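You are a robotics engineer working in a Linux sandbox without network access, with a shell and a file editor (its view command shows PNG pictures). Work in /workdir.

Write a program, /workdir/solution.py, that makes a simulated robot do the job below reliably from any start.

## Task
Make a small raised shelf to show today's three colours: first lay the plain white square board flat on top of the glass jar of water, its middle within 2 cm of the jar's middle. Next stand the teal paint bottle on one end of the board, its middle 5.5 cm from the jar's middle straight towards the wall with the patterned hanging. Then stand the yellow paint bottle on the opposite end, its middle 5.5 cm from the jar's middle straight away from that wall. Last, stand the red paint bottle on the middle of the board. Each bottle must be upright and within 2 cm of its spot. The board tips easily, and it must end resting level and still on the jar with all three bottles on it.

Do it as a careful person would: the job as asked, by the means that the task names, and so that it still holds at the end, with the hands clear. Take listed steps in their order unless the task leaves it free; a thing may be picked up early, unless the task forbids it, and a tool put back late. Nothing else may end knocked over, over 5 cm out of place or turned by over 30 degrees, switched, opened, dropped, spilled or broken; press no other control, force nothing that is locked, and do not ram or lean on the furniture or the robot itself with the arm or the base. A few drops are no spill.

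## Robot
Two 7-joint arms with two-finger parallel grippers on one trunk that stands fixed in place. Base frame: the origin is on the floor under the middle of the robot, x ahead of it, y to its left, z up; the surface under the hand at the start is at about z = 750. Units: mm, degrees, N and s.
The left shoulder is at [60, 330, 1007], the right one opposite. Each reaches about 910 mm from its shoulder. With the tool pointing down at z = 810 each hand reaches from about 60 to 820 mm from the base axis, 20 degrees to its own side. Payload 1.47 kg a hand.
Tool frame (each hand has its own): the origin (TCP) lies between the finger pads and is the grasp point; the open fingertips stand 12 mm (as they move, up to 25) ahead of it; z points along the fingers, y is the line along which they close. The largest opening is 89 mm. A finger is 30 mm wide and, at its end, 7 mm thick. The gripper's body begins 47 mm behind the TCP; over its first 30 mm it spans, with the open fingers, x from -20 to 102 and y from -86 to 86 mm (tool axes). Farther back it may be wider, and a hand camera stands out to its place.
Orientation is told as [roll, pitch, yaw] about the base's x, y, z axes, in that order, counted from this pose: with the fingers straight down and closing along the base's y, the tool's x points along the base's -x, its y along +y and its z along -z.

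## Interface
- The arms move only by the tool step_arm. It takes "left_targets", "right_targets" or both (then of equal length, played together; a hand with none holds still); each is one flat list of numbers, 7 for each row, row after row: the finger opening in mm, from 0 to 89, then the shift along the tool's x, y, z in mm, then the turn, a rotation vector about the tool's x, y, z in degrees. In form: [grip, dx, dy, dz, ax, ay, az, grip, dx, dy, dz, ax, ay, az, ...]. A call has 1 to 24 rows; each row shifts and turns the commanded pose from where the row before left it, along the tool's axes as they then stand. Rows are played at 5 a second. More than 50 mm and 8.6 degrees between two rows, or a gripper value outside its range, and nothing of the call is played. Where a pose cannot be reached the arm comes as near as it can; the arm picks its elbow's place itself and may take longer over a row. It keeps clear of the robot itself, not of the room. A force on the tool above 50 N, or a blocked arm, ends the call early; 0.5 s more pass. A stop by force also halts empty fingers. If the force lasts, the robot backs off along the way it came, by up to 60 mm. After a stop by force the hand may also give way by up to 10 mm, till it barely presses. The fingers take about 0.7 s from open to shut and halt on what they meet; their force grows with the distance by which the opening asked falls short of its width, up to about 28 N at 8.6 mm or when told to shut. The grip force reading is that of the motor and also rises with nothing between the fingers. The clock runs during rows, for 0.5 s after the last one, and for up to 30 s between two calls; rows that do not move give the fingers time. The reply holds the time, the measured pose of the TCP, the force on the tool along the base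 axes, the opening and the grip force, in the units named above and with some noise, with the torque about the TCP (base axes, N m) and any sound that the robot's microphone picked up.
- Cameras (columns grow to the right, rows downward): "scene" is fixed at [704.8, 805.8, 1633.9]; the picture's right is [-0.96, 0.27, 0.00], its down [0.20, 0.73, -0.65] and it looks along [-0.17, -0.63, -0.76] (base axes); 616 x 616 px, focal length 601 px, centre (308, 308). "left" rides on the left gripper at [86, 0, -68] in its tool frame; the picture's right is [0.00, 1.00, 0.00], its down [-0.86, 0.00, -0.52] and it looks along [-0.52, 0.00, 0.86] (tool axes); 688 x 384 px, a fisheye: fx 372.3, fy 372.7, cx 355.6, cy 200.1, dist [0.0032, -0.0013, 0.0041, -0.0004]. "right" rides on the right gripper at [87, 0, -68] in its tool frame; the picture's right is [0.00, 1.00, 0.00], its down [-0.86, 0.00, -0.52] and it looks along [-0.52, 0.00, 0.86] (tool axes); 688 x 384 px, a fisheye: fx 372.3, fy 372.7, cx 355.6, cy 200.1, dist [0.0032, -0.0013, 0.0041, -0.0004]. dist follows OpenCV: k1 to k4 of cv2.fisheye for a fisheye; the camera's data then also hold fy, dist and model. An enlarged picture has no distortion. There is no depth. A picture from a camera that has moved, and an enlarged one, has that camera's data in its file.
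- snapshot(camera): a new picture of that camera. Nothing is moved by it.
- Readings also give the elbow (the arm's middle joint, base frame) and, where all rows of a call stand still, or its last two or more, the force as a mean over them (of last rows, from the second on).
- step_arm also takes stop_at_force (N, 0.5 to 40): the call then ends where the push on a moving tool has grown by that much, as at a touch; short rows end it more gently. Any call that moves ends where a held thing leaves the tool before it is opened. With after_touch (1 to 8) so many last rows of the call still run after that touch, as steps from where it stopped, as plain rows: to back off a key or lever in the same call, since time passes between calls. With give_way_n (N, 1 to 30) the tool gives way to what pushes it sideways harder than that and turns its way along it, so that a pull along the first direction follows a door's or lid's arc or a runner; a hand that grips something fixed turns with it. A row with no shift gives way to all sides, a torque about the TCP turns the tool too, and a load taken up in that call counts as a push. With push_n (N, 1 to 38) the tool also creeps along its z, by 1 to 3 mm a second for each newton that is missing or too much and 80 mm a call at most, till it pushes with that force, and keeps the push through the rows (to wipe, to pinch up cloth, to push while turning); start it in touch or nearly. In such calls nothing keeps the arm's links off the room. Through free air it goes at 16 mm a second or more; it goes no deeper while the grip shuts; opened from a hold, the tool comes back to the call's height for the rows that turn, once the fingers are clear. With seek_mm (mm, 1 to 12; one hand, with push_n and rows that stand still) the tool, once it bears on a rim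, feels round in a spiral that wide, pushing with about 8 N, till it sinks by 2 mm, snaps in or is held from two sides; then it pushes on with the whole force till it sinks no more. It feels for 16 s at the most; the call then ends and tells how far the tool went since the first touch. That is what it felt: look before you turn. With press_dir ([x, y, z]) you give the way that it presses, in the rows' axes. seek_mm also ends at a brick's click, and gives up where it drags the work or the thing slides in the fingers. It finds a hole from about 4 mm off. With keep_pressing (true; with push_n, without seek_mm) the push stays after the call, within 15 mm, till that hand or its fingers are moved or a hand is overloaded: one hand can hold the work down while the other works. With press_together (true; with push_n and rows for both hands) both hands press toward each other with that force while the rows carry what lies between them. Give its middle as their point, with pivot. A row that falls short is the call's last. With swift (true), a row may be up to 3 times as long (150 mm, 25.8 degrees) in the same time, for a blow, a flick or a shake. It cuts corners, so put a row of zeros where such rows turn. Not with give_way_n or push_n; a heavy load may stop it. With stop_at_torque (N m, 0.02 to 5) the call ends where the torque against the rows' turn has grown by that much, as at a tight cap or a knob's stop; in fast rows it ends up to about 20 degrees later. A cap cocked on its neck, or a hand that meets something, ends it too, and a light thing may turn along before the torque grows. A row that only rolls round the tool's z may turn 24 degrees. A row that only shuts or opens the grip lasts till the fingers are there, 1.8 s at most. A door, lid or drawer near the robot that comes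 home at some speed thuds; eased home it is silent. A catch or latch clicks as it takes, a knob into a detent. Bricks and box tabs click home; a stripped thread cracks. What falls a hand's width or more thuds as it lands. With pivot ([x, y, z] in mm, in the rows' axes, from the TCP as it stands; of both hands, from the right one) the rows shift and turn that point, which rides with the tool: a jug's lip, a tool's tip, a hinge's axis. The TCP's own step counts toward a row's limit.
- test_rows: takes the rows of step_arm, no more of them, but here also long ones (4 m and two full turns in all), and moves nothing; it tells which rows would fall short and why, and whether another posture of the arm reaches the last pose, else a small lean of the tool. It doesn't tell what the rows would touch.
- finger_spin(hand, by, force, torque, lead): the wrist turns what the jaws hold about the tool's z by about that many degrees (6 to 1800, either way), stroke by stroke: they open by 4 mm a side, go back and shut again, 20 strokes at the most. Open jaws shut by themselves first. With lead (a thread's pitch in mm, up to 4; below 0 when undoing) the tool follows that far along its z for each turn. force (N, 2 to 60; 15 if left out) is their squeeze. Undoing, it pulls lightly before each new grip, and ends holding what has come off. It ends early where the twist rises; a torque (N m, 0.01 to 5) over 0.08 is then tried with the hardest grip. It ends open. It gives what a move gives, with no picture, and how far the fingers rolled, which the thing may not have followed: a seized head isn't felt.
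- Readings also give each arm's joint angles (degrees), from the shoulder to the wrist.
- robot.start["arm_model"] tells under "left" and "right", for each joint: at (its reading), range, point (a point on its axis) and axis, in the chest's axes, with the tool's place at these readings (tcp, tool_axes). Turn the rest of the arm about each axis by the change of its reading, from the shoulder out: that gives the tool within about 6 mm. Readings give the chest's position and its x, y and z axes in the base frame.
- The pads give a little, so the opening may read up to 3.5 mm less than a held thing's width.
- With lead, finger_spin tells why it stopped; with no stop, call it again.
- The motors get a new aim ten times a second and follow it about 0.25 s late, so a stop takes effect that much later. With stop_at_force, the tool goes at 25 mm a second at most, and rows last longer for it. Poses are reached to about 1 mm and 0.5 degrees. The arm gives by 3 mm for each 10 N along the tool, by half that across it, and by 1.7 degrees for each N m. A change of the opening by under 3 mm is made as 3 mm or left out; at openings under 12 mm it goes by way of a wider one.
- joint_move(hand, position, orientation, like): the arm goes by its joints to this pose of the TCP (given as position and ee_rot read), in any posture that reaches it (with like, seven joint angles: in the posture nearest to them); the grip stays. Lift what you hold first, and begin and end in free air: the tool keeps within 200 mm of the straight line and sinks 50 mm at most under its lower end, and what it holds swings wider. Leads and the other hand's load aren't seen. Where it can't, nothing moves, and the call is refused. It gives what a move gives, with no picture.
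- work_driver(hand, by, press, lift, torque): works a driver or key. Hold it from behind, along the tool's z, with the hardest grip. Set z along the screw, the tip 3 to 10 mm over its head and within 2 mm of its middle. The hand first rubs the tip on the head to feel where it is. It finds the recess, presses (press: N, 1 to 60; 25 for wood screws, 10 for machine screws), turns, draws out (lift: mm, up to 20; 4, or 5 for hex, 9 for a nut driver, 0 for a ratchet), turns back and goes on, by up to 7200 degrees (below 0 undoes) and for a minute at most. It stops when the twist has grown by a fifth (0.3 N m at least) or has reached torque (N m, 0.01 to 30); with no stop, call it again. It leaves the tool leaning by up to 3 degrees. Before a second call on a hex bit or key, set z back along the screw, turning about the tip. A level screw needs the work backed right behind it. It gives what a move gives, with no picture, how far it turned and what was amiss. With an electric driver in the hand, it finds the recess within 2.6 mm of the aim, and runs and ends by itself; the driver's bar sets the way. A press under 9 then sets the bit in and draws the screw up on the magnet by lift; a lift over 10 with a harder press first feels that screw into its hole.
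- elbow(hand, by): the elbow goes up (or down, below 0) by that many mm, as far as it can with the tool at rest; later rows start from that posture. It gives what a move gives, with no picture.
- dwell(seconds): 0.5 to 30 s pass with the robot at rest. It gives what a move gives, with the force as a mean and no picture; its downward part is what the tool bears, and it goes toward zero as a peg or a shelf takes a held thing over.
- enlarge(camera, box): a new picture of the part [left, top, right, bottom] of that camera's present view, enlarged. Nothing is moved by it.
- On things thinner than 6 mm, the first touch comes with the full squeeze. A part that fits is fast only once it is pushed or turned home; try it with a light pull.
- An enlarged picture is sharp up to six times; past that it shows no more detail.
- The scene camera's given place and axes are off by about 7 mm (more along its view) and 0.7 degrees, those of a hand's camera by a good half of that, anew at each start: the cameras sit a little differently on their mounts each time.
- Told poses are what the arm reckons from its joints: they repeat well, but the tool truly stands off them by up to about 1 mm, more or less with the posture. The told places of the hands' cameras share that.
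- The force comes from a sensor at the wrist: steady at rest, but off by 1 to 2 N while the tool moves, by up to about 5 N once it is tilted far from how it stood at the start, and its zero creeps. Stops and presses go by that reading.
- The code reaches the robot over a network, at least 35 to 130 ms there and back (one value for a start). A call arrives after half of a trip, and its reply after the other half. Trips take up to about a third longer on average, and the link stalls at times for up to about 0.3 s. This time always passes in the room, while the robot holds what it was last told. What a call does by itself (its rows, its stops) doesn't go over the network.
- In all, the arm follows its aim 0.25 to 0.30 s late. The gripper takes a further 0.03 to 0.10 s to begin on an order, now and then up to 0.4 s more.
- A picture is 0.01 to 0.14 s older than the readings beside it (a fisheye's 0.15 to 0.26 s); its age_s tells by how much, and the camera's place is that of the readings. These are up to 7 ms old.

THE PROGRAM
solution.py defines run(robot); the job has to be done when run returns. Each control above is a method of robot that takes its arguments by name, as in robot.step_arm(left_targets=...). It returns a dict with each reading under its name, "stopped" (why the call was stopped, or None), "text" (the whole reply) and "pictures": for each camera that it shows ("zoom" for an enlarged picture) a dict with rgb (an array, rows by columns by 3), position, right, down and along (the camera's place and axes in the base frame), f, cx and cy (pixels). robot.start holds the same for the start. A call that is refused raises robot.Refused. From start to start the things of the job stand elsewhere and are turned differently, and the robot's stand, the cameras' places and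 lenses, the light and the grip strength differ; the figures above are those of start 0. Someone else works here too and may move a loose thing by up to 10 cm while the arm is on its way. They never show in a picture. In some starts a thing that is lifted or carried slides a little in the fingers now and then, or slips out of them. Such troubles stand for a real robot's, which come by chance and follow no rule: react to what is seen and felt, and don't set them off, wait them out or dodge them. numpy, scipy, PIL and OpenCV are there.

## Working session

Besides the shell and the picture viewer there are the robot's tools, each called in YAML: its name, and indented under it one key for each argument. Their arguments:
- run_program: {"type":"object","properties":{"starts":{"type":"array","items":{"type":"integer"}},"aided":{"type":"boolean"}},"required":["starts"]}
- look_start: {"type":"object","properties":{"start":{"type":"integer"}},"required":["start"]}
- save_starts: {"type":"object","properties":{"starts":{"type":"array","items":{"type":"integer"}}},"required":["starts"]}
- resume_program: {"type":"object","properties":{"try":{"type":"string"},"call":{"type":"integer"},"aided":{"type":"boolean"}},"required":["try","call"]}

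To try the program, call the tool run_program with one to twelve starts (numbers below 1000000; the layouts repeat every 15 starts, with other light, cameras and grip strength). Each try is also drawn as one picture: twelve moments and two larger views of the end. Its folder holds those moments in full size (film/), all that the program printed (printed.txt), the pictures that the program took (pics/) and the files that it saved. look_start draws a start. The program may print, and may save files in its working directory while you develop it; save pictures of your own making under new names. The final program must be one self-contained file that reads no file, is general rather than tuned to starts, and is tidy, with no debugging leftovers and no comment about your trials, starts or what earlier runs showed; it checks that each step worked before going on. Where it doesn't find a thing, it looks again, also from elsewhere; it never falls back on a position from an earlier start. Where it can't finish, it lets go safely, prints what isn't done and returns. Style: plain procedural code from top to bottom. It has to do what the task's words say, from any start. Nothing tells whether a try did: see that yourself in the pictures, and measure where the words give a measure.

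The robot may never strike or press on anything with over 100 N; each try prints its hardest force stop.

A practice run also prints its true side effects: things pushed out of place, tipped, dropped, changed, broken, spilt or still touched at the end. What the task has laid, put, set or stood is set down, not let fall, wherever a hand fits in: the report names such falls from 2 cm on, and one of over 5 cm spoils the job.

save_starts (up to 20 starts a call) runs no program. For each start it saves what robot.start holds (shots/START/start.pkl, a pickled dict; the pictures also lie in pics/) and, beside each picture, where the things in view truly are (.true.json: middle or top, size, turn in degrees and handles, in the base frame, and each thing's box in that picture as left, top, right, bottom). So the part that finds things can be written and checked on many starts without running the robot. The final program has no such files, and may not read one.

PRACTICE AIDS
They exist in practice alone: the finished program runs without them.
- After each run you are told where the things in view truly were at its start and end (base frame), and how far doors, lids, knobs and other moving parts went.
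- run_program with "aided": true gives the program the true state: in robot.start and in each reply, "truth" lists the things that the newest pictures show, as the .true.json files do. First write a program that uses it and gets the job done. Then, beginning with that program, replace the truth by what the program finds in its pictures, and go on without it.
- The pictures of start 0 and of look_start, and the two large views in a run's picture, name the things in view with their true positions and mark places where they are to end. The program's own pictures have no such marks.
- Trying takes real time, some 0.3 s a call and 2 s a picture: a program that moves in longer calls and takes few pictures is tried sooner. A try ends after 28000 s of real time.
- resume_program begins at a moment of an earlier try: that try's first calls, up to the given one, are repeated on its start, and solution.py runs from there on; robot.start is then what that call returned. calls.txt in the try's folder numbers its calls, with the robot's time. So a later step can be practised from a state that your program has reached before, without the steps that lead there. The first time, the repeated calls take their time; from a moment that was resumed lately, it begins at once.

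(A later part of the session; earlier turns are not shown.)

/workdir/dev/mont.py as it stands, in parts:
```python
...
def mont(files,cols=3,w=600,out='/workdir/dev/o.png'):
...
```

```bash
cd /workdir && cat src/g_*.py src/h_*.py src/i_*.py
```

```text
# ---------------------------------------------------------------- the board

BOARD_INSET = 35.0
SLIDE_OPENING, PINCH_OPENING = 46, 36
BOARD_CARRY_Z = SHELF_Z + 60


def spot_of(name):
    return at_height(world.jar + SPOTS[name] * world.wallward, SHELF_Z)


def aim_of(name):
    return spot_of(name) + LEEWAY[name] * world.wallward


def board_gap(places, yaw):
    """Least gap between the board, lying at these places, and the jar, the bottles and the clutter."""
    rim = np.array([BOARD_HALF * heading(yaw + side) + along * heading(yaw + side + 90)
                    for side in range(0, 360, 90) for along in np.linspace(-75, 60, 10)])
    points = at_height((0, 0), TABLE_Z) + places[..., None, :] * [1, 1, 0] + rim
    gap = cell_value(world.to_clutter, points)
    for post in standing_posts():
        gap = np.minimum(gap, post_gap(points, *post))
    return gap.min(-1)


def slide_paths():
    """Ways to slide the board to a free edge, as (cost, the board half way, the board at the edge)."""
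    start = world.board
    goals = [(BOARD_INSET, width) for width in np.r_[45:700:55, table_axes(start[:3])[1]]]
    goals += [(depth, BOARD_INSET) for depth in np.arange(45, world.bay_depth - 75, 25)]
    depths, widths = np.meshgrid(np.arange(BOARD_INSET, 450, 8), np.arange(BOARD_INSET, 800, 8), indexing="ij")
    vias = np.stack([depths[::3, ::4], widths[::3, ::4]], -1).reshape(-1, 2)
    vias = np.vstack([vias, table_axes(start[:3])])
    shares = np.linspace(0, 1, 25)[:, None, None]
    askew = (start[3] - bearing(world.wallward) + 45) % 90 - 45
    paths = []
    for twist in (0, -askew, np.copysign(30, askew) - askew):
        first = table_axes(start[:3]) + shares[::2] * (vias - table_axes(start[:3]))
        gaps = np.array([board_gap(table_point(*points.T), start[3] + twist * share)
                         for points, share in zip(first, shares[::2].ravel())])
        leeway = np.minimum(gaps[0] - 3, 12) * np.clip(1 - np.linalg.norm(first - first[0], axis=-1) / 60, 0, 1)
        first_gap = np.where(gaps > leeway, np.maximum(gaps, 12 * (leeway != 0)), 0).min(0)
        field = board_gap(table_point(depths, widths), start[3] + twist)
        for goal in goals:
            second = np.moveaxis(vias + shares * (goal - vias) - BOARD_INSET, -1, 0) / 8
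            gap = np.minimum(first_gap, ndimage.map_coordinates(field, second, order=1, mode="nearest").min(0))
            length = np.linalg.norm(vias - first[0], axis=1) + np.linalg.norm(vias - goal, axis=1)
            cost = length / 300 + 40 / np.clip(gap, 0.1, 50) + abs(twist) / 60
            best = cost.argmin()
            if gap[best] > 5:
                paths.append((cost[best], *(np.r_[table_point(*point)[:2], BOARD_Z, start[3] + twist]
                                            for point in (vias[best], goal))))
    return paths


def pinch_routes(board):
    """Ways to pinch the board where it juts over an edge, as (cost, route)."""
    choices = []
    edges = (bearing(world.wallward), bearing(world.leftward))
    for inward, inset in zip(edges, table_axes(board[:3])):
        for slant, roll in product((0, -15, 15, -30, 30), (90, 270)):
            along = heading(inward + slant)
            tips = max((inset + 11 + 15 * abs(np.sin(np.radians(slant)))) / np.cos(np.radians(slant)), 50)
            overlap = BOARD_HALF / np.abs(along @ turn("z", board[3])).max() - tips
            if overlap > 19:
                grip = board[:3] - (tips + tip_length(0)) * along, aim(inward + slant, 90, roll)
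                before = moved(grip, -(overlap + 35) * along)
                choices.append((max(36 - overlap, 0) / 15, [
                    moved(before, 130 * UP), before, grip, moved(grip, (BOARD_CARRY_Z - BOARD_Z) * UP)]))
    return choices


def lay_routes(pose, board):
    """Ways to carry the board, held in this pose, over the jar, to lay it there and to draw back."""
    routes = []
    for twist in range(-120, 121, 20):
        swing = turn("z", twist)
        above = at_height(aim_of("board") + swing @ (pose[0] - board[:3]), BOARD_CARRY_Z), swing @ pose[1]
        laid = moved(above, (SHELF_Z - BOARD_THICK / 2 - BOARD_CARRY_Z) * UP)
        back = moved(laid, -85 * laid[1][:, 2])
        routes.append([pose, above, laid, back, moved(back, 110 * UP)])
    return routes


def rank_pinches(boards, costs):
    """The best pinches that lead on to the jar, as (cost, board number, hand, route, first joints)."""
    choices = [(costs[n] + cost, n, route) for n, board in enumerate(boards) for cost, route in pinch_routes(board)]
    found = []
    for hand in HANDS:
        ranking = rank_routes(hand, [choice[2] for choice in choices], PINCH_OPENING, standing_posts())
        tried = []
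        for cost, number, first, last in sorted(ranking, key=lambda r: r[0] + choices[r[1]][0]):
            if len(tried) < 12 and not any(number == n and np.abs(first - q).max() < 40 for n, q in tried):
                tried.append((number, first))
                extra, n, route = choices[number]
                lays = rank_routes(hand, lay_routes(route[-1], boards[n]), 12, standing_posts(), last)
                if lays:
                    found.append((cost + extra + lays[0][0], n, hand, route, first))
    return sorted(found, key=lambda choice: choice[0])


def slide_routes(hand, via, goal):
    """Ways to press the fingertips on the board and to draw it along."""
    start, routes = world.board, []
    outward = bearing((start[:3] + goal[:3]) / 2 - shoulder(hand))
    for yaw, tilt, aside in product(outward + np.arange(-90, 91, 22.5), (12, 28, 44), (0, 38)):
        rot = aim(yaw, tilt, 180)
        offset = BOARD_THICK / 2 * UP - aside * heading(yaw) - rot @ [-15, 0, tip_length(SLIDE_OPENING)]
        poses = [(board[:3] + turn("z", board[3] - start[3]) @ offset, turn("z", board[3] - start[3]) @ rot)
                 for board in (start, via, goal)]
        routes.append([moved(poses[0], 130 * UP), *poses, moved(poses[-1], 130 * UP)])
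    return routes


def plan_slide():
    """The hand, its routes and their ranking for a slide that ends where the board can be pinched."""
    paths = slide_paths()
    pinches = rank_pinches([path[2] for path in paths], [path[0] for path in paths])
    print('slide paths', len(paths), 'pinches', [(round(p[0], 1), p[2], table_axes(paths[p[1]][2][:3]).round()) for p in pinches[:3]])  # DBG
    for number in list(dict.fromkeys(pinch[1] for pinch in pinches))[:5]:
        _, via, goal = paths[number]
        for end in (goal, via):
            plans = []
            for hand in HANDS:
                routes = slide_routes(hand, via, end)
                ranking = rank_routes(hand, routes, SLIDE_OPENING, standing_posts(), touching=True)
                if ranking and apart(end, world.board) > 3:
                    plans.append((hand, routes, sorted(ranking, key=lambda r: r[0] + 0.7 * (r[1] % 2))))
            if plans:
                print('slide', table_axes(world.board[:3]).round(), table_axes(via[:3]).round(), table_axes(end[:3]).round(), round(end[3] - world.board[3]), paths[number][0])  # DBG
                return min(plans, key=lambda plan: plan[2][0][0])
    raise Trouble("there is no clear way to slide the board to an edge")


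def look_at_board():
    """Find the board on the table and the jar anew; returns how far either is from where it was."""
    board, jar = world.board, world.jar
    views = glance(board[:3], 260)
    world.board = need(find_board(views, [BOARD_Z], board), "board")
    if sum(shows(view, level_grid(jar, 40, 40, TABLE_Z + 50)).mean() for view in views) > 0.8:
        world.jar = need(find_jar(views, jar), "jar")
    dbg_state()  # DBG
    return max(apart(board, world.board), apart(jar, world.jar), abs((board[3] - world.board[3] + 45) % 90 - 45))


def slide_board():
    """Draw the board with the fingertips till it juts over a free edge of the table."""
    hand, routes, ranking = plan_slide()
    set_fingers(hand, SLIDE_OPENING)
    _, touch, via, goal, above = routes[need(enter_route(hand, routes, ranking), "way to the board")]
    if look_at_board() > 9:
        return park(hand)
    if not approach(hand, [moved(touch, 14 * UP)], 6) or not feel_down(hand, touch[0][2], 3):
        raise Trouble("the fingers did not come down on the board")
    press = (pose_of(hand)[0][2] - 2 - touch[0][2]) * UP
    stopped = glide(hand, [moved(pose, press) for pose in (touch, via, goal)], 12)
    print('slid', stopped, world.reading[hand + "_wrist_force"])  # DBG
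    shift(hand, 8 * UP, 4)
    glide(hand, [above])
    world.board = np.r_[goal[0] + goal[1] @ touch[1].T @ (world.board[:3] - touch[0]),
                        world.board[3] + bearing((goal[1] @ touch[1].T)[:, 0])]
    park(hand)
    watch(hand, world.board[:3], 65)
    look_at_board()
    park(hand)


def pinch_board(hand, route, joints):
    """Pinch the jutting board by its faces and lift it; tells whether the hand holds it."""
    set_fingers(hand, PINCH_OPENING)
    need(enter_route(hand, [route], [(0, 0, joints, None)]), "way to the board's edge")
    if look_at_board() > 7:
        return False
    if not approach(hand, route[1:3], 5):
        glide(hand, route[1::-1], 15)
        raise Trouble("the hand met something on its way to the board's edge")
    if not 1.5 < set_fingers(hand, 16, 0, 0, 0) < 7:
        set_fingers(hand, PINCH_OPENING)
        glide(hand, route[1::-1], 15)
        raise Trouble("the fingers did not close on the board")
    take_hold(hand, "board", world.board[:3], heading(world.board[3]))
    world.pinch = route
    carry(hand, route[3:], 15)
    return True


def held_board(hand):
    middle, side = held_thing(hand)
    return np.r_[middle, bearing(side)]


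def measure_held_board(hand):
    """See how the board sits in the fingers; returns the level way from its middle to its spot over the jar."""
    views = glance(at_height(world.jar, SHELF_Z - 20), 220)
    check_hold(hand)
    expected = held_board(hand)
    score, board = fit_board(views, expected, (6, 6, 0, 5))
    print('held board', round(score, 2), (board - expected).round(1))  # DBG
    if score < 0.7:
        board = need(find_board(views, [expected[2]], expected), "board in the hand")
    take_hold(hand, "board", board[:3], heading(board[3]))
    world.board = board
    world.jar = need(find_jar([behind_board(view, board) for view in views], world.jar), "jar")
    dbg_state()  # DBG
    return (aim_of("board") - board[:3]) * [1, 1, 0]


def lay_board(hand):
    """Carry the held board over the jar, centre it by sight and lower it till the jar bears it."""
    helper = other_hand(hand)
    for _ in range(5):
        routes = lay_routes(pose_of(hand), held_board(hand))
        ranking = rank_routes(hand, routes, 12, standing_posts(), joints_of(hand))
        usable = (routes[r[1]] for r in ranking[:6] if can_glide(hand, routes[r[1]][1:]))
        _, above, laid, back, away = need(next(usable, None), "way to the jar")
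        carry(hand, [above], 25)
        watch(helper, at_height(world.jar, SHELF_Z), 45)
        error = measure_held_board(hand)
        if np.linalg.norm(error) < 25:
            carry(hand, [moved(laid, error + 12 * UP)], 10, stop_at_force=5)
            landed = feel_down(hand, laid[0][2], 1)
            if np.linalg.norm(measure_held_board(hand)) < 7 and landed:
                break
            carry(hand, [moved(above, error)], 10)
        park(helper)
    else:
        raise Trouble("the board could not be brought to rest on the middle of the jar")
    let_go(hand, 14, 24)
    glide(hand, [moved(back, error)], 12)
    world.shelf = world.board
    glide(hand, [moved(away, error)])
    measure_shelf(glance(at_height(world.jar, SHELF_Z), 200))
    for name in HANDS:
        park(name)


def measure_shelf(views):
    """Check that the board lies level on the jar, and note where."""
    score, board = fit_board(views, [*world.shelf[:2], SHELF_Z - BOARD_THICK / 2, world.shelf[3]], (6, 6, 0, 5))
    print('shelf', round(score, 2), (board - world.shelf).round(1))  # DBG
    if score < 0.5:
        raise Trouble("the board does not lie level on the jar")
    world.board = world.shelf = board


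def place_board():
    """One step towards having the board on the jar: a slide to the edge, or the pinch and the lay."""
    pinches = rank_pinches([world.board], [0])
    print('pinches', [(round(p[0], 1), p[2]) for p in pinches[:4]])  # DBG
    if not pinches:
        return slide_board()
    _, _, hand, route, joints = pinches[0]
    if pinch_board(hand, route, joints):
        lay_board(hand)
    else:
        park(hand)


# ---------------------------------------------------------------- the bottles

BOTTLE_OPENING, RELEASE_OPENING = 62, 42
LYING_Z = TABLE_Z + BOTTLE_RADIUS
# Grips on a standing bottle: the height on it, how far ahead of the TCP the pads take it, and a cost.
GRIPS = [(54, 5, 0.0), (62, 14, 0.6), (94, 6, 2.5)]
# A bottle that has slid to the very fingertips hangs this far below the TCP.
LONGEST_HANG = 125.0


def standing_grips(hand, foot):
    """Grips on a standing bottle, as (kind, tilt, cost, opening, tool pose)."""
    grips = []
    for (height, ahead, cost), tilt, side in product(GRIPS, (25, 40, 55, 70), range(-75, 76, 15)):
        rot = aim(bearing(foot - shoulder(hand)) + side, tilt, 180)
        grips.append((height, tilt, cost, BOTTLE_OPENING, (foot + height * UP - ahead * rot[:, 2], rot)))
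    return grips


def lying_grips(foot, axis):
    """Grips across a lying bottle, tilted along it; to gain reach also rolled round it, or askew so that it turns."""
    grips = []
    for (roll, skew), height, tilt, camera in product(
            ((0, 0), (-22, 0), (22, 0), (0, -25), (0, 25), (0, -45), (0, 45)), (50, 25),
            (-55, -40, -25, -10, 10, 25, 40, 55), (0, 180)):
        rolling, along = Rotation.from_rotvec(roll * axis, degrees=True).as_matrix(), turn("z", skew) @ axis
        rot, down = rolling @ aim(bearing(-along), tilt, camera), rolling @ -UP
        corner = 15 * rot[:, 0] * np.sign(rot[:, 0] @ down)
        tips = (foot + height * axis - (corner @ along) * min(abs(tilt) / 40, 1) * along
                + (9 - abs(roll) / 4 - corner @ down) * down)
        cost = abs(roll) / 11 + abs(skew) / 8 + (50 - height) / 12
        grips.append(((roll, skew), (tilt, height), cost, 46 + 0.8 * abs(skew), (tips - tip_length(33) * rot[:, 2], rot)))
    return grips


def pick_route(hand, paint, grip):
    """The poses over the bottle, before it, at it, and with it lifted clear of what stands near."""
    foot, axis = world.bottles[paint]
    near = [top for place, radius, top in standing_posts(paint) if apart(place, foot) < radius + 150]
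    clear = max(near + [foot[2] + 40]) + (LONGEST_HANG if axis[2] > 0.7 else 80)
    before = moved(grip, -55 * grip[1][:, 2])
    hover = at_height(before[0] - 25 * grip[1][:, 2], foot[2] + 80 + 90 * axis[2])
    lifted = at_height(grip[0] + 15 * unit(shoulder(hand) - foot), max(clear, grip[0][2] + 60))
    return [(hover, grip[1]), before, grip, (lifted, grip[1])]


def resting_pose(pose, foot, axis, spot, twist=0.0):
    """The tool pose that stands a bottle, held like this, on the spot and turned by twist; at LYING_Z, lays it."""
    if spot[2] == LYING_Z:
        normal = unit(np.cross(axis, pose[1][:, 1]))
        foot, axis = foot + BOTTLE_HEIGHT / 2 * axis, -normal * np.sign(normal @ pose[1][:, 2])
    righting = Rotation.from_rotvec(unit(np.cross(axis, UP)) * lean_of(axis), degrees=True).as_matrix()
    swing = turn("z", twist) @ righting
    return spot + swing @ (pose[0] - foot), swing @ pose[1]


def awkwardness(middle, axis):
    """A cost for leaving a bottle lying like this: how far a wrist has to stretch to stand it up."""
    wrist = middle + 150 * axis + 180 * UP
    return max(min(np.linalg.norm(wrist - shoulder(hand)) for hand in HANDS) - 560, 0) / 12


def rank_sets(hand, pose, foot, axis, spot, paint, joints):
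    """Ways to carry the bottle from this pose to the spot, to set it down and to draw back, as (cost, route).

    The way over the table top is preferred to one across the open bay.
    """
    depth, width = table_axes(spot)
    vias = [(foot + spot) / 2]
    if table_axes(foot)[1] < 0 and depth < world.bay_depth + 60:
        vias = np.linspace(table_point(world.bay_depth + 60, max(width, 90)), vias[0], 3)
    for number, via in enumerate(vias):
        line = np.vstack([np.linspace(foot, via, 20), np.linspace(via, spot, 20)])
        tops = [top for place, radius, top in standing_posts(paint)
                if np.linalg.norm((line - place)[:, :2], axis=1).min() < radius + 45]
        height = max(tops + [CLUTTER_Z + 20]) + LONGEST_HANG + 5
        routes, costs = [], []
        for twist in range(-165, 166, 15):
            passing = resting_pose(pose, foot, axis, at_height(via, spot[2]), twist / 2)
            rested = resting_pose(pose, foot, axis, spot, twist)
            back = moved(rested, -55 * rested[1][:, 2])
            routes.append([pose, *((at_height(place, height), rot) for place, rot in (passing, rested)),
                           rested, back, moved(back, 70 * UP)])
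            costs.append(number + (spot[2] == LYING_Z) * awkwardness(spot, rested[1] @ pose[1].T @ axis))
        ranking = rank_routes(hand, routes, RELEASE_OPENING, standing_posts(paint), joints, touching=True)
        if ranking:
            return sorted([(r[0] + costs[r[1]], routes[r[1]]) for r in ranking], key=lambda way: way[0])
    return []


def set_route(hand, paint, spot):
    """The best way to the spot that the hand can follow with the bottle that it holds; or None."""
    ways = rank_sets(hand, pose_of(hand), *held_thing(hand), spot, paint, joints_of(hand))
    return next((route for _, route in ways[:6] if can_glide(hand, route[1:])), None)


def rank_picks(paint):
    """Ways to pick the bottle up, the best first; grips of a kind that has missed it cost more."""
    foot, axis = world.bottles[paint]
    stands, picks = lean_of(axis) < 45, []
    for hand in HANDS:
        grips = standing_grips(hand, foot) if stands else lying_grips(foot, axis)
        routes, taken = [pick_route(hand, paint, grip[-1]) for grip in grips], []
        for cost, number, first, last in rank_routes(hand, routes, BOTTLE_OPENING, standing_posts(paint), touching=True,
                                                     clutter_z=CLUTTER_Z if stands else CANVAS_Z + 5):
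            kind, tilt, extra, opening, _ = grips[number]
            alike = [joints for other, joints in taken if other == (kind, tilt)]
            if len(alike) < 3 and all(np.abs(first - joints).max() > 40 for joints in alike):
                taken.append(((kind, tilt), first))
                picks.append(SimpleNamespace(
                    cost=cost + extra + 2 * world.misses.count((paint, kind)), hand=hand, kind=kind,
                    opening=opening, route=routes[number], first=first, last=last))
    return sorted(picks, key=lambda pick: pick.cost)


def best_move(paint, picks, spots):
    """The best of these picks and of these spots to lead on to; or None."""
    (foot, axis), least, best = world.bottles[paint], np.inf, None
    for pick, spot in product(picks, spots):
        if pick.cost + 2 > least:
            break
        grip, lifted = pick.route[2:]
        ways = rank_sets(pick.hand, lifted, foot + lifted[0] - grip[0], axis, spot, paint, pick.last)
        if ways and pick.cost + ways[0][0] < least:
            least, best = pick.cost + ways[0][0], (pick, spot)
    if best: print('plan', paint, best[0].hand, best[0].kind, round(lean_of(-best[0].route[2][1][:, 2])), round(least, 1), best[1])  # DBG
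    return best


def seek_bottle(hand, paint):
    """Look aslant at where the bottle was, and find it near there."""
    place = world.bottles[paint][0] + 40 * UP
    watch(hand, place, 45, paint=paint)
    world.bottles[paint] = need(find_bottle(glance(place, 220), paint, place), paint + " bottle")
    dbg_state()  # DBG


def reach_bottle(paint, pick):
    """Follow the route to the bottle, correcting it by sight, and grip; tells whether the fingers hold it."""
    hand, (foot, axis) = pick.hand, world.bottles[paint]
    for pose in pick.route[1:3]:
        rest()
        error = confirm_bottle([snap(hand)], paint, foot, axis)
        if error is None:
            return False
        world.bottles[paint] = foot + error, axis
        dbg_state()  # DBG
        if not approach(hand, [moved(pose, error)], 4):
            if np.linalg.norm(pose_of(hand)[0] - pick.route[2][0] - error) > 5:
                return False
            shift(hand, 1.5 * UP)
    return 22 < set_fingers(hand, pick.opening - 12, 0, 0, 0) < 35


def pick_bottle(paint, pick):
    """Grip the bottle and lift it, or find it anew; tells whether the hand holds it."""
    hand, (hover, before, grip, lifted) = pick.hand, pick.route
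    set_fingers(hand, pick.opening)
    need(enter_route(hand, [pick.route], [(0, 0, pick.first, None)]), f"way to the {paint} bottle")
    if not reach_bottle(paint, pick):
        print('miss', world.reading[hand + "_width"])  # DBG
        set_fingers(hand, 45, pick.opening)
        if np.linalg.norm(pose_of(hand)[0] - grip[0]) < 45:
            world.misses.append((paint, pick.kind))
            shift(hand, before[0] - grip[0], 15)
        glide(hand, [moved(hover, 40 * UP)], 15)
        seek_bottle(hand, paint)
        return False
    print('grip', world.reading[hand + "_width"], world.reading["clock"])  # DBG
    take_hold(hand, paint + " bottle", *world.bottles.pop(paint))
    carry(hand, [moved(pose_of(hand), lifted[0] - grip[0])], 25)
    return True


def measure_held_bottle(hand, paint):
    """See how the bottle sits in the fingers, if need be from other sides; returns the views."""
    for slope in (None, 35, 10):
        foot, axis = held_thing(hand)
        middle = foot + BOTTLE_HEIGHT / 2 * axis
        if slope:
            watch(other_hand(hand), middle, slope)
        views = glance(middle, 220)
        check_hold(hand)
        bottle = fit_held_bottle(views, paint, pose_of(hand), axis)
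        if bottle is not None:
            dbg_bottle(paint, *bottle)  # DBG
            take_hold(hand, paint + " bottle", *bottle)
            return views
    raise Trouble(f"the {paint} bottle can't be seen in the hand")


def lower_bottle(hand, paint, spot):
    """Straighten the held bottle by sight and lower it till the spot bears it; returns the poses for drawing back."""
    for _ in range(6):
        views = measure_held_bottle(hand, paint)
        if spot[2] == SHELF_Z:
            measure_shelf(views)
        now = pose_of(hand)
        rested = resting_pose(now, *held_thing(hand), spot)
        level = at_height(rested[0], max(now[0][2], rested[0][2] + 10)), rested[1]
        back = moved(rested, -55 * rested[1][:, 2])
        route = [now, level, rested, back, moved(back, 70 * UP)]
        if not rank_routes(hand, [route], RELEASE_OPENING - 4, standing_posts(), joints_of(hand), touching=True):
            raise Trouble(f"there is no room to set the {paint} bottle down as it is held")
        glide(hand, [level, moved(rested, 10 * UP)], 10, stop_at_force=2.5)
        check_hold(hand)
        swing = np.degrees(Rotation.from_matrix(now[1].T @ rested[1]).magnitude())
        if now[0][2] < rested[0][2] + 20 and apart(now[0], rested[0]) < 9 and swing < 6:
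            landed = feel_down(hand, rested[0][2], 1)
            check_hold(hand)
            if landed:
                return route[3:]
    raise Trouble(f"the {paint} bottle did not come to rest")


def inspect_shelf(hand):
    """Look across the row, and note where the board and the bottles on it are."""
    middle = at_height(world.jar, SHELF_Z + 30)
    watch(hand, middle, 25, world.leftward)
    views = glance(middle, 220)
    measure_shelf(views)
    for paint, (foot, _) in world.bottles.items():
        if foot[2] > CLUTTER_Z:
            world.bottles[paint] = need(find_bottle(views, paint, foot), paint + " bottle")
    dbg_state()  # DBG


def set_bottle(hand, paint, spot):
    """Carry the held bottle to the spot, set it down, let go and see how it has come to rest."""
    helper = other_hand(hand)
    carry(hand, need(set_route(hand, paint, spot), f"way with the {paint} bottle")[1:3], 35)
    watch(helper, spot + 65 * UP, 22, pose_of(hand)[1][:, 1])
    way_back = lower_bottle(hand, paint, spot)
    world.bottles[paint] = held_thing(hand)
    let_go(hand, *world.reading[hand + "_width"] + np.array([5, 9, 13]))
    glide(hand, way_back, 15)
    park(hand)
    if spot[2] == SHELF_Z:
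        inspect_shelf(helper)
    else:
        seek_bottle(helper, paint)
    park(helper)


def table_spots(paint, start):
    """Spots on the bare table, well clear of the edges, of other things and of each other; the handiest first."""
    places = table_point(*np.mgrid[80:450:20, 80:600:20].reshape(2, -1))
    free = (cell_value(world.to_clutter, places) > 55) & (np.linalg.norm((places - start)[:, :2], axis=1) > 60)
    for place, radius, _ in standing_posts(paint):
        free &= post_gap(places, place, radius, 2000) > 65
    spots = []
    for place in sorted(places[free], key=lambda place: apart(place, start) + 2 * apart(place, (400, 0))):
        if all(apart(place, spot) > 100 for spot in spots):
            spots.append(place)
    return spots[:4]


def plan_move(paint):
    """A pick and a spot: on the shelf if that can be done, else standing on the table, else lying more handily."""
    foot, axis = world.bottles[paint]
    picks, spots = rank_picks(paint), table_spots(paint, foot)
    return (lean_of(axis) < 45 and best_move(paint, picks, [aim_of(paint)]) or best_move(paint, picks, spots)
            or lean_of(axis) >= 45 and best_move(paint, picks, [at_height(spot, LYING_Z) for spot in spots]) or None)


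def place_bottle(paint):
    """One step towards having the bottle on the shelf."""
    pick, spot = need(plan_move(paint), f"way to move the {paint} bottle")
    if pick_bottle(paint, pick):
        set_bottle(pick.hand, paint, spot)


# ---------------------------------------------------------------- the job

def wake(robot):
    vars(world).clear()
    vars(world).update(
        robot=robot, reading=dict(robot.start), arm_model=robot.start["arm_model"], mount={},
        opening={hand: 89 for hand in HANDS}, mount_error={name: np.zeros(6) for name in (*HANDS, "scene")},
        jar=None, board=None, shelf=None, bottles={}, misses=[], held=None, corner=None, to_table=None)
    for hand in HANDS:
        (place, rot), picture = pose_of(hand), robot.start["pictures"][hand]
        axes = np.column_stack([picture[key] for key in ("right", "down", "along")])
        world.mount[hand] = (picture["position"] - place) @ rot, rot.T @ Rotation.from_matrix(axes).as_matrix()


def steps_left():
    """The things that are not yet in their places, in the order of the task."""
    if world.shelf is None:
        return ["board", *SPOTS]
    steps = ["board"] if apart(world.shelf, world.jar) > 14 else []
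    for paint in SPOTS:
        foot, axis = world.bottles.get(paint, (world.jar, UP))
        if abs(foot[2] - SHELF_Z) > 10 or lean_of(axis) > 8 or apart(foot, spot_of(paint)) > 15:
            steps.append(paint)
    return steps


def put_down():
    """Set what a hand still holds back on the table."""
    hand, name = world.held.hand, world.held.name
    park(other_hand(hand))
    if name == "board":
        _, before, grip, lifted = world.pinch
        carry(hand, [(at_height(pose_of(hand)[0], lifted[0][2]), pose_of(hand)[1]), lifted, moved(grip, 12 * UP)], 20)
        feel_down(hand, grip[0][2], 1.5)
        let_go(hand, 14, PINCH_OPENING)
        glide(hand, [before, moved(before, 130 * UP)], 15)
        return
    paint = name.split()[0]
    carry(hand, [(at_height(pose_of(hand)[0], max(pose_of(hand)[0][2], SHELF_Z + LONGEST_HANG)), pose_of(hand)[1])], 20)
    for spot in free_spots(paint, pose_of(hand)[0]):
        if set_route(hand, paint, spot):
            return set_bottle(hand, paint, spot)
    raise Trouble(f"there is no place to put the {name} down")


def recover():
    """Empty the hands, draw them back and look at everything anew."""
    for _ in range(2):
        try:
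            if world.held:
                put_down()
        except Trouble as trouble:
            print(f"While putting down: {trouble}.")
    if world.held:
        hand = world.held.hand
        shift(hand, (TABLE_Z - pose_of(hand)[0][2]) * UP, 10, stop_at_force=3)
        let_go(hand, 45, 60)
    for hand in HANDS:
        place, rot = pose_of(hand)
        if place[2] < SHELF_Z + 130:
            glide(hand, [(place - 50 * rot[:, 2], rot), (at_height(place - 50 * rot[:, 2], SHELF_Z + 180), rot)], 20)
    study_room()


def run(robot):
    wake(robot)
    dbg_wake()  # DBG
    try:
        study_room()
        for _ in range(16):
            if not steps_left():
                break
            step = steps_left()[0]
            print('==', step, world.reading["clock"])  # DBG
            try:
                place_board() if step == "board" else place_bottle(step)
            except Trouble as trouble:
                print(f"Trying again: {trouble}.")
                recover()
    except Trouble as trouble:
        print(f"Giving up: {trouble}.")
    print("Not done: " + ", ".join(steps_left()) + "." if steps_left() else "The shelf stands.")
```

```bash
cd /workdir && cat dev/dbg.py dev/t18.py dev/off.py dev/ov.py dev/vw.py dev/ed.py; ls runs
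```

```text
import pickle,time,builtins
np.set_printoptions(precision=1,suppress=True,linewidth=200)
LOG=open("log.txt","w");T0=time.time()
def print(*a):
    s=" ".join(map(str,a)).replace('np.float64','').replace('np.float32','').replace('array','')
    LOG.write(s+"\n");LOG.flush()
    if s[:1].isupper(): builtins.print(s)
TRUTH={};NV=[0]
NAMES={'practice canvas board':'board','rinse jar':'jar','teal paint bottle':'teal','yellow paint bottle':'yellow','red paint bottle':'red',
 'teal paint bottle cap':'tealcap','yellow paint bottle cap':'yellowcap','red paint bottle cap':'redcap'}
class Spy:
    def __init__(s,r): s._r=r;s.n=0
    def __getattr__(s,k):
        f=getattr(s._r,k)
        if k in('start','Refused'): return f
        def g(**kw):
            r=f(**kw);s.n+=1
            if r.get('pictures') and r.get('truth'):
                for t in r['truth']:
                    if t['name'] in NAMES:
                        n=NAMES[t['name']];o=TRUTH.get(n)
                        if o and n in('board','jar','teal','yellow','red') and np.linalg.norm(np.subtract(o['centre'],t['centre']))>3: print('   truth',n,o['centre'],'->',t['centre'],'tilt',t['tilt'],'call',s.n)
                        TRUTH[n]=t
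            if k in('step_arm','joint_move') and r.get('stopped') and 'as much as was asked' not in r['stopped']: print('   STOP',s.n,r['stopped'])
            if r.get('sound') or r.get('sounds'): print('   SOUND',s.n,r.get('sound') or r.get('sounds'))
            return r
        return g
def dbg_wake(): world.robot=Spy(world.robot)
def dbg_views(views):
    NV[0]+=1
    st={k:v for k,v in vars(world).items() if k not in('robot','scene','reading','to_table','to_clutter')}
    st['reading']={k:v for k,v in world.reading.items() if k not in('pictures','text')}
    import zlib
    vs=[{**vars(v),'shares':{},'whiteness':None,'rgb':v.rgb.astype(np.uint8),'sight':v.sight.astype(np.uint16)} for v in views]
    if st.get('held'): st['held']=vars(st['held'])
    open(f'v{NV[0]:02d}.pkz','wb').write(zlib.compress(pickle.dumps((vs,st,dict(TRUTH))),1))
    print(f'  views {NV[0]} call {world.robot.n} t {world.reading["clock"]} real {time.time()-T0:.0f}',[v.camera for v in views])
def dbg_bottle(p,foot,axis):
    if p in TRUTH: print('   err',p,foot+43*axis-TRUTH[p]['centre'],'lean',round(lean_of(axis),1),'true',TRUTH[p]['tilt'])
def dbg_state():
    if not TRUTH: return
    s='   err'
    if 'board' in TRUTH: s+=f" board {world.board[:3]-TRUTH['board']['centre']} {(world.board[3]-TRUTH['board']['yaw']+45)%90-45:.0f} t{TRUTH['board']['tilt']}"
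    if 'jar' in TRUTH: s+=f" jar {world.jar[:2]-TRUTH['jar']['centre'][:2]}"
    for p,(f,a) in world.bottles.items():
        if p in TRUTH: s+=f" {p[0]} {f+43*a-TRUTH[p]['centre']}"
    print(s)
# random lying bottles: simulate the plan sequence
exec(open('/workdir/dev/off.py').read())
np.set_printoptions(precision=0,suppress=True,linewidth=200)
import builtins
def print(*a): pass
def dbg_state(): pass
def prep(i):
    run=RUNS[i];c=run+'prep.pkl'
    if os.path.exists(c): vars(world).update(pickle.load(open(c,'rb')))
    else:
        views,T=setup(run);views=views[1:]
        start,out=pickle.load(open(run+'survey.pkl','rb'));world.reading=out[0][2]
        world.wallward,world.wall_distance=find_wall(world.points)
        map_table(views);locate_things(views)
        pickle.dump(vars(world),open(c,'wb'))
    world.misses=[]
    for h in HANDS:
        place = at_height(shoulder(h), 1090) + [290, 90 * SIDE[h], 0]
        routes = [[(place, aim(15 * SIDE[h], 10, roll))] for roll in (90, 135, 180, 225, 270)]
        world.reading[h+'_joint angles']=rank_routes(h,routes,89,[])[0][2]
    world.shelf=np.r_[at_height(world.jar,844),0]
def step(p):
    foot,axis=world.bottles[p];pl=plan_move(p)
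    if not pl: return f'FAIL{len(rank_picks(p))}'
    pick,spot=pl
    grip,lifted=pick.route[2:];f=foot+lifted[0]-grip[0]
    c,route=rank_sets(pick.hand,lifted,f,axis,spot,p,pick.last)[0];R=route[3][1]@lifted[1].T
    world.bottles[p]=route[3][0]+R@(f-lifted[0]),R@axis
    return f"{pick.hand[0]}({pick.kind},{lean_of(-grip[1][:,2]):.0f})->{'SHELF' if spot[2]==SHELF_Z else 'lie' if spot[2]==LYING_Z else 'stand'}{spot[:2]} {pick.cost+c:.1f}"
if __name__=='__main__':
  rng=np.random.default_rng(int(sys.argv[2]))
  for i in map(int,sys.argv[3:]):
    prep(i);B=dict(world.bottles)
    for n in range(int(sys.argv[1])):
        p=list(PAINTS)[n%3];world.bottles=dict(B)
        for q in list(PAINTS)[:n%3]: world.bottles[q]=aim_of(q),UP
        while 1:
            yaw=rng.uniform(-180,180);ax=heading(yaw);foot=at_height(B[p][0],LYING_Z)+rng.uniform(0,25)*ax+heading(yaw+90)*rng.normal(0,12)
            if all(apart(foot+h*ax,f)>35 for q,(f,_) in world.bottles.items() if q!=p for h in (0,25,50,75,98)): break
        world.bottles[p]=foot,ax;t=time.time();s=[]
        mid=foot+49*ax-shoulder('right')
        for k in range(4):
            s.append(step(p))
            if 'SHELF' in s[-1] or 'FAIL' in s[-1]: break
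        builtins.print(i,p,'r',round(np.hypot(*mid[:2])),'rel',round((yaw-bearing(mid)+180)%360-180),s,round(time.time()-t),flush=True)
import pickle,glob,time,sys,os
for f in sorted(glob.glob('/workdir/src/[a-y]_*.py')): exec(compile(open(f).read(),f,'exec'))
sys.path.insert(0,'/workdir/dev')
from mont import mont
RUNS=sorted(glob.glob('/workdir/runs/00[45]_start*/'),key=lambda s:int(s.split('start')[1][:-1])%15)
def setup(run,calib=True):
    start,out=pickle.load(open(run+'survey.pkl','rb'))
    world.arm_model=start['arm_model'];world.mount_error={c:np.zeros(6) for c in('left','right','scene')}
    world.bottles={};world.jar=world.shelf=None
    T={t['name']:t for t in start['truth']}
    views=[]
    cache=run+'cal.pkl'
    if calib and os.path.exists(cache): world.mount_error,world.points=pickle.load(open(cache,'rb'))
    for cam,pic,rd,tr in out:
        world.reading=rd;views.append(make_view(cam,pic))
        for t in tr or []: T[t['name']]=t
    return views,T
exec(open('/workdir/dev/off.py').read())
np.set_printoptions(precision=1,suppress=True,linewidth=200)
from vw import load
import builtins
def print(*a): pass
def getv(run,n):
    vs,st,T=load(run,n);vars(world).update(st)
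    if world.held: world.held=SimpleNamespace(**world.held)
    out=[]
    for v in vs:
        v=SimpleNamespace(**v);v.rgb=v.rgb.astype(np.float32);v.sight=v.sight.astype(np.float32);v.whiteness=np.log(v.rgb.min(2)+15);v.shares={};out.append(v)
    return out,T
def true_bottle(T,p):
    c=np.array(T[p]['centre'],float);return c-43*UP
def crop(v,c,draw,half=90,paint=None):
    p=pixels_of(v,c[None])[0];r=int(half*v.focal[0]/np.linalg.norm(c-v.eye));k=240/r
    M=np.array([[k,0,240-k*p[0]],[0,k,240-k*p[1]]])
    src=v.rgb*np.where(v.sight>3000,1,.6)[...,None]
    im=cv2.warpAffine(src.astype(np.uint8),M,(480,480))[...,::-1].copy()
    if paint:
        sh=cv2.warpAffine(paint_share(v,paint),M,(480,480));cs,_=cv2.findContours((sh>.5).astype(np.uint8),cv2.RETR_LIST,cv2.CHAIN_APPROX_NONE);cv2.drawContours(im,cs,-1,(255,0,255),1)
    for (f,a),col in draw:
        for o in ((BOTTLE_RADIUS,35,72,False),(14,74,98,True),(BOTTLE_RADIUS,0,4,False)):
            for q in pixels_of(v,cylinder_outline(v,f[None],a[None],*o)[0][0]): cv2.circle(im,tuple((M@[*q,1]).round().astype(int).tolist()),1,col,-1)
    cv2.putText(im,v.camera,(5,15),0,.5,(0,255,0),1)
    return im
def crop2(v,c,boards=(),jars=(),half=130):
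    p=pixels_of(v,c[None])[0];r=int(half*v.focal[0]/np.linalg.norm(c-v.eye));k=240/r
    M=np.array([[k,0,240-k*p[0]],[0,k,240-k*p[1]]])
    src=v.rgb*np.where(v.sight>3000,1,.6)[...,None]
    im=cv2.warpAffine(src.astype(np.uint8),M,(480,480))[...,::-1].copy()
    def dots(P,col):
        for q in pixels_of(v,P): cv2.circle(im,tuple((M@[*q,1]).round().astype(int).tolist()),1,col,-1)
    for b,col in boards:
        dots(np.array([b[:3]+2*UP+75*heading(b[3]+s)+a*heading(b[3]+s+90) for s in range(0,360,90) for a in np.linspace(-75,75,16)]),col)
    for j,col in jars: dots(cylinder_outline(v,j[None],UP[None],JAR_RADIUS,1,91,True)[0][0],col)
    cv2.putText(im,v.camera,(5,15),0,.5,(0,255,0),1)
    return im
def tboard(T): return np.r_[T['board']['centre'],T['board']['yaw']]
def tjar(T): return at_height(T['jar']['centre'],750)
import zlib,pickle,sys,cv2,numpy as np,glob
sys.path.insert(0,'/workdir/dev')
from mont import mont
def load(run,n): return pickle.loads(zlib.decompress(open(f'/workdir/runs/{run}/v{int(n):02d}.pkz','rb').read()))
if __name__=='__main__':
    ims=[]
    for a in sys.argv[3:]:
        run,ns=a.split(':')
        for n in ns.split(','):
            vs,st,T=load(run,n);r=st['reading'];print(run,n,r['right_width'],r['right_grip_force'],r['left_width'],r['right_position'],r['right_ee_rot'])
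            for v in vs:
                im=v['rgb'][...,::-1].copy()
                if v['camera']=='scene':
                    h=im.shape[0];im=im[int(h*.1):int(h*.1+h*384/688)]
                cv2.putText(im,f"{run} {n} {v['camera']}",(5,20),0,.7,(0,255,0),2);ims.append(im)
    mont(ims,int(sys.argv[1]),int(sys.argv[2]))
def sub(f,a,b,n=1):
    f='/workdir/src/'+f if '/' not in f else f
    s=open(f).read()
    assert a in s,(f,a)
    open(f,'w').write(s.replace(a,b) if n==0 else s.replace(a,b,n))
def swap(f,start,end,new):
    f='/workdir/src/'+f if '/' not in f else f
    s=open(f).read();a=s.index(start);b=s.index(end,a+1) if end else len(s)
    open(f,'w').write(s[:a]+new+s[b:])
002_start1
003_start1
004_start0
004_start14
005_start16
005_start17
005_start18
005_start19
005_start20
005_start21
005_start22
005_start23
005_start24
005_start25
005_start26
005_start27
006_start1
007_start1
007_start8
008_start0
008_start1
008_start8
009_start1
009_start2
009_start3
010_start10
010_start4
010_start5
010_start6
010_start7
010_start9
```

```bash
cd /workdir && ls shots shots/1 shots/1/pics; ls runs/010_start9 | head -40; cat dev/mont.py; python3 -c "
import sys;sys.path.insert(0,'dev')
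from mont import mont
import cv2
mont([cv2.imread(f'shots/{i}/pics/000_scene.png') for i in (1,4,9,12,13,14)],3,616)"
```

```text
shots:
0
1
10
11
12
13
14
2
3
4
5
6
7
8
9

shots/1:
pics
start.pkl

shots/1/pics:
000_left.json
000_left.png
000_left.true.json
000_right.json
000_right.png
000_right.true.json
000_scene.json
000_scene.png
000_scene.true.json
calls.txt
film
film.png
log.txt
pics
printed.txt
solution.py
v01.pkz
v02.pkz
v03.pkz
v04.pkz
v05.pkz
v06.pkz
import sys,glob,cv2,numpy as np
def mont(files,cols=3,w=600,out='/workdir/dev/o.png'):
    ims=[]
    for f in files:
        m=cv2.imread(f) if isinstance(f,str) else f
        m=cv2.resize(m,(w,int(m.shape[0]*w/m.shape[1])),interpolation=cv2.INTER_AREA)
        if isinstance(f,str): cv2.putText(m,f.split('/')[-1],(5,15),0,.5,(0,255,0),1)
        ims.append(m)
    rows=[]
    for i in range(0,len(ims),cols):
        r=ims[i:i+cols];H=max(x.shape[0] for x in r)
        r=[np.pad(x,((0,H-x.shape[0]),(0,0),(0,0))) for x in r]
        while len(r)<cols:r.append(r[0]*0)
        rows.append(np.hstack(r))
    cv2.imwrite(out,np.vstack(rows))
if __name__=='__main__':
    mont(sys.argv[3:],int(sys.argv[1]),int(sys.argv[2]))
```

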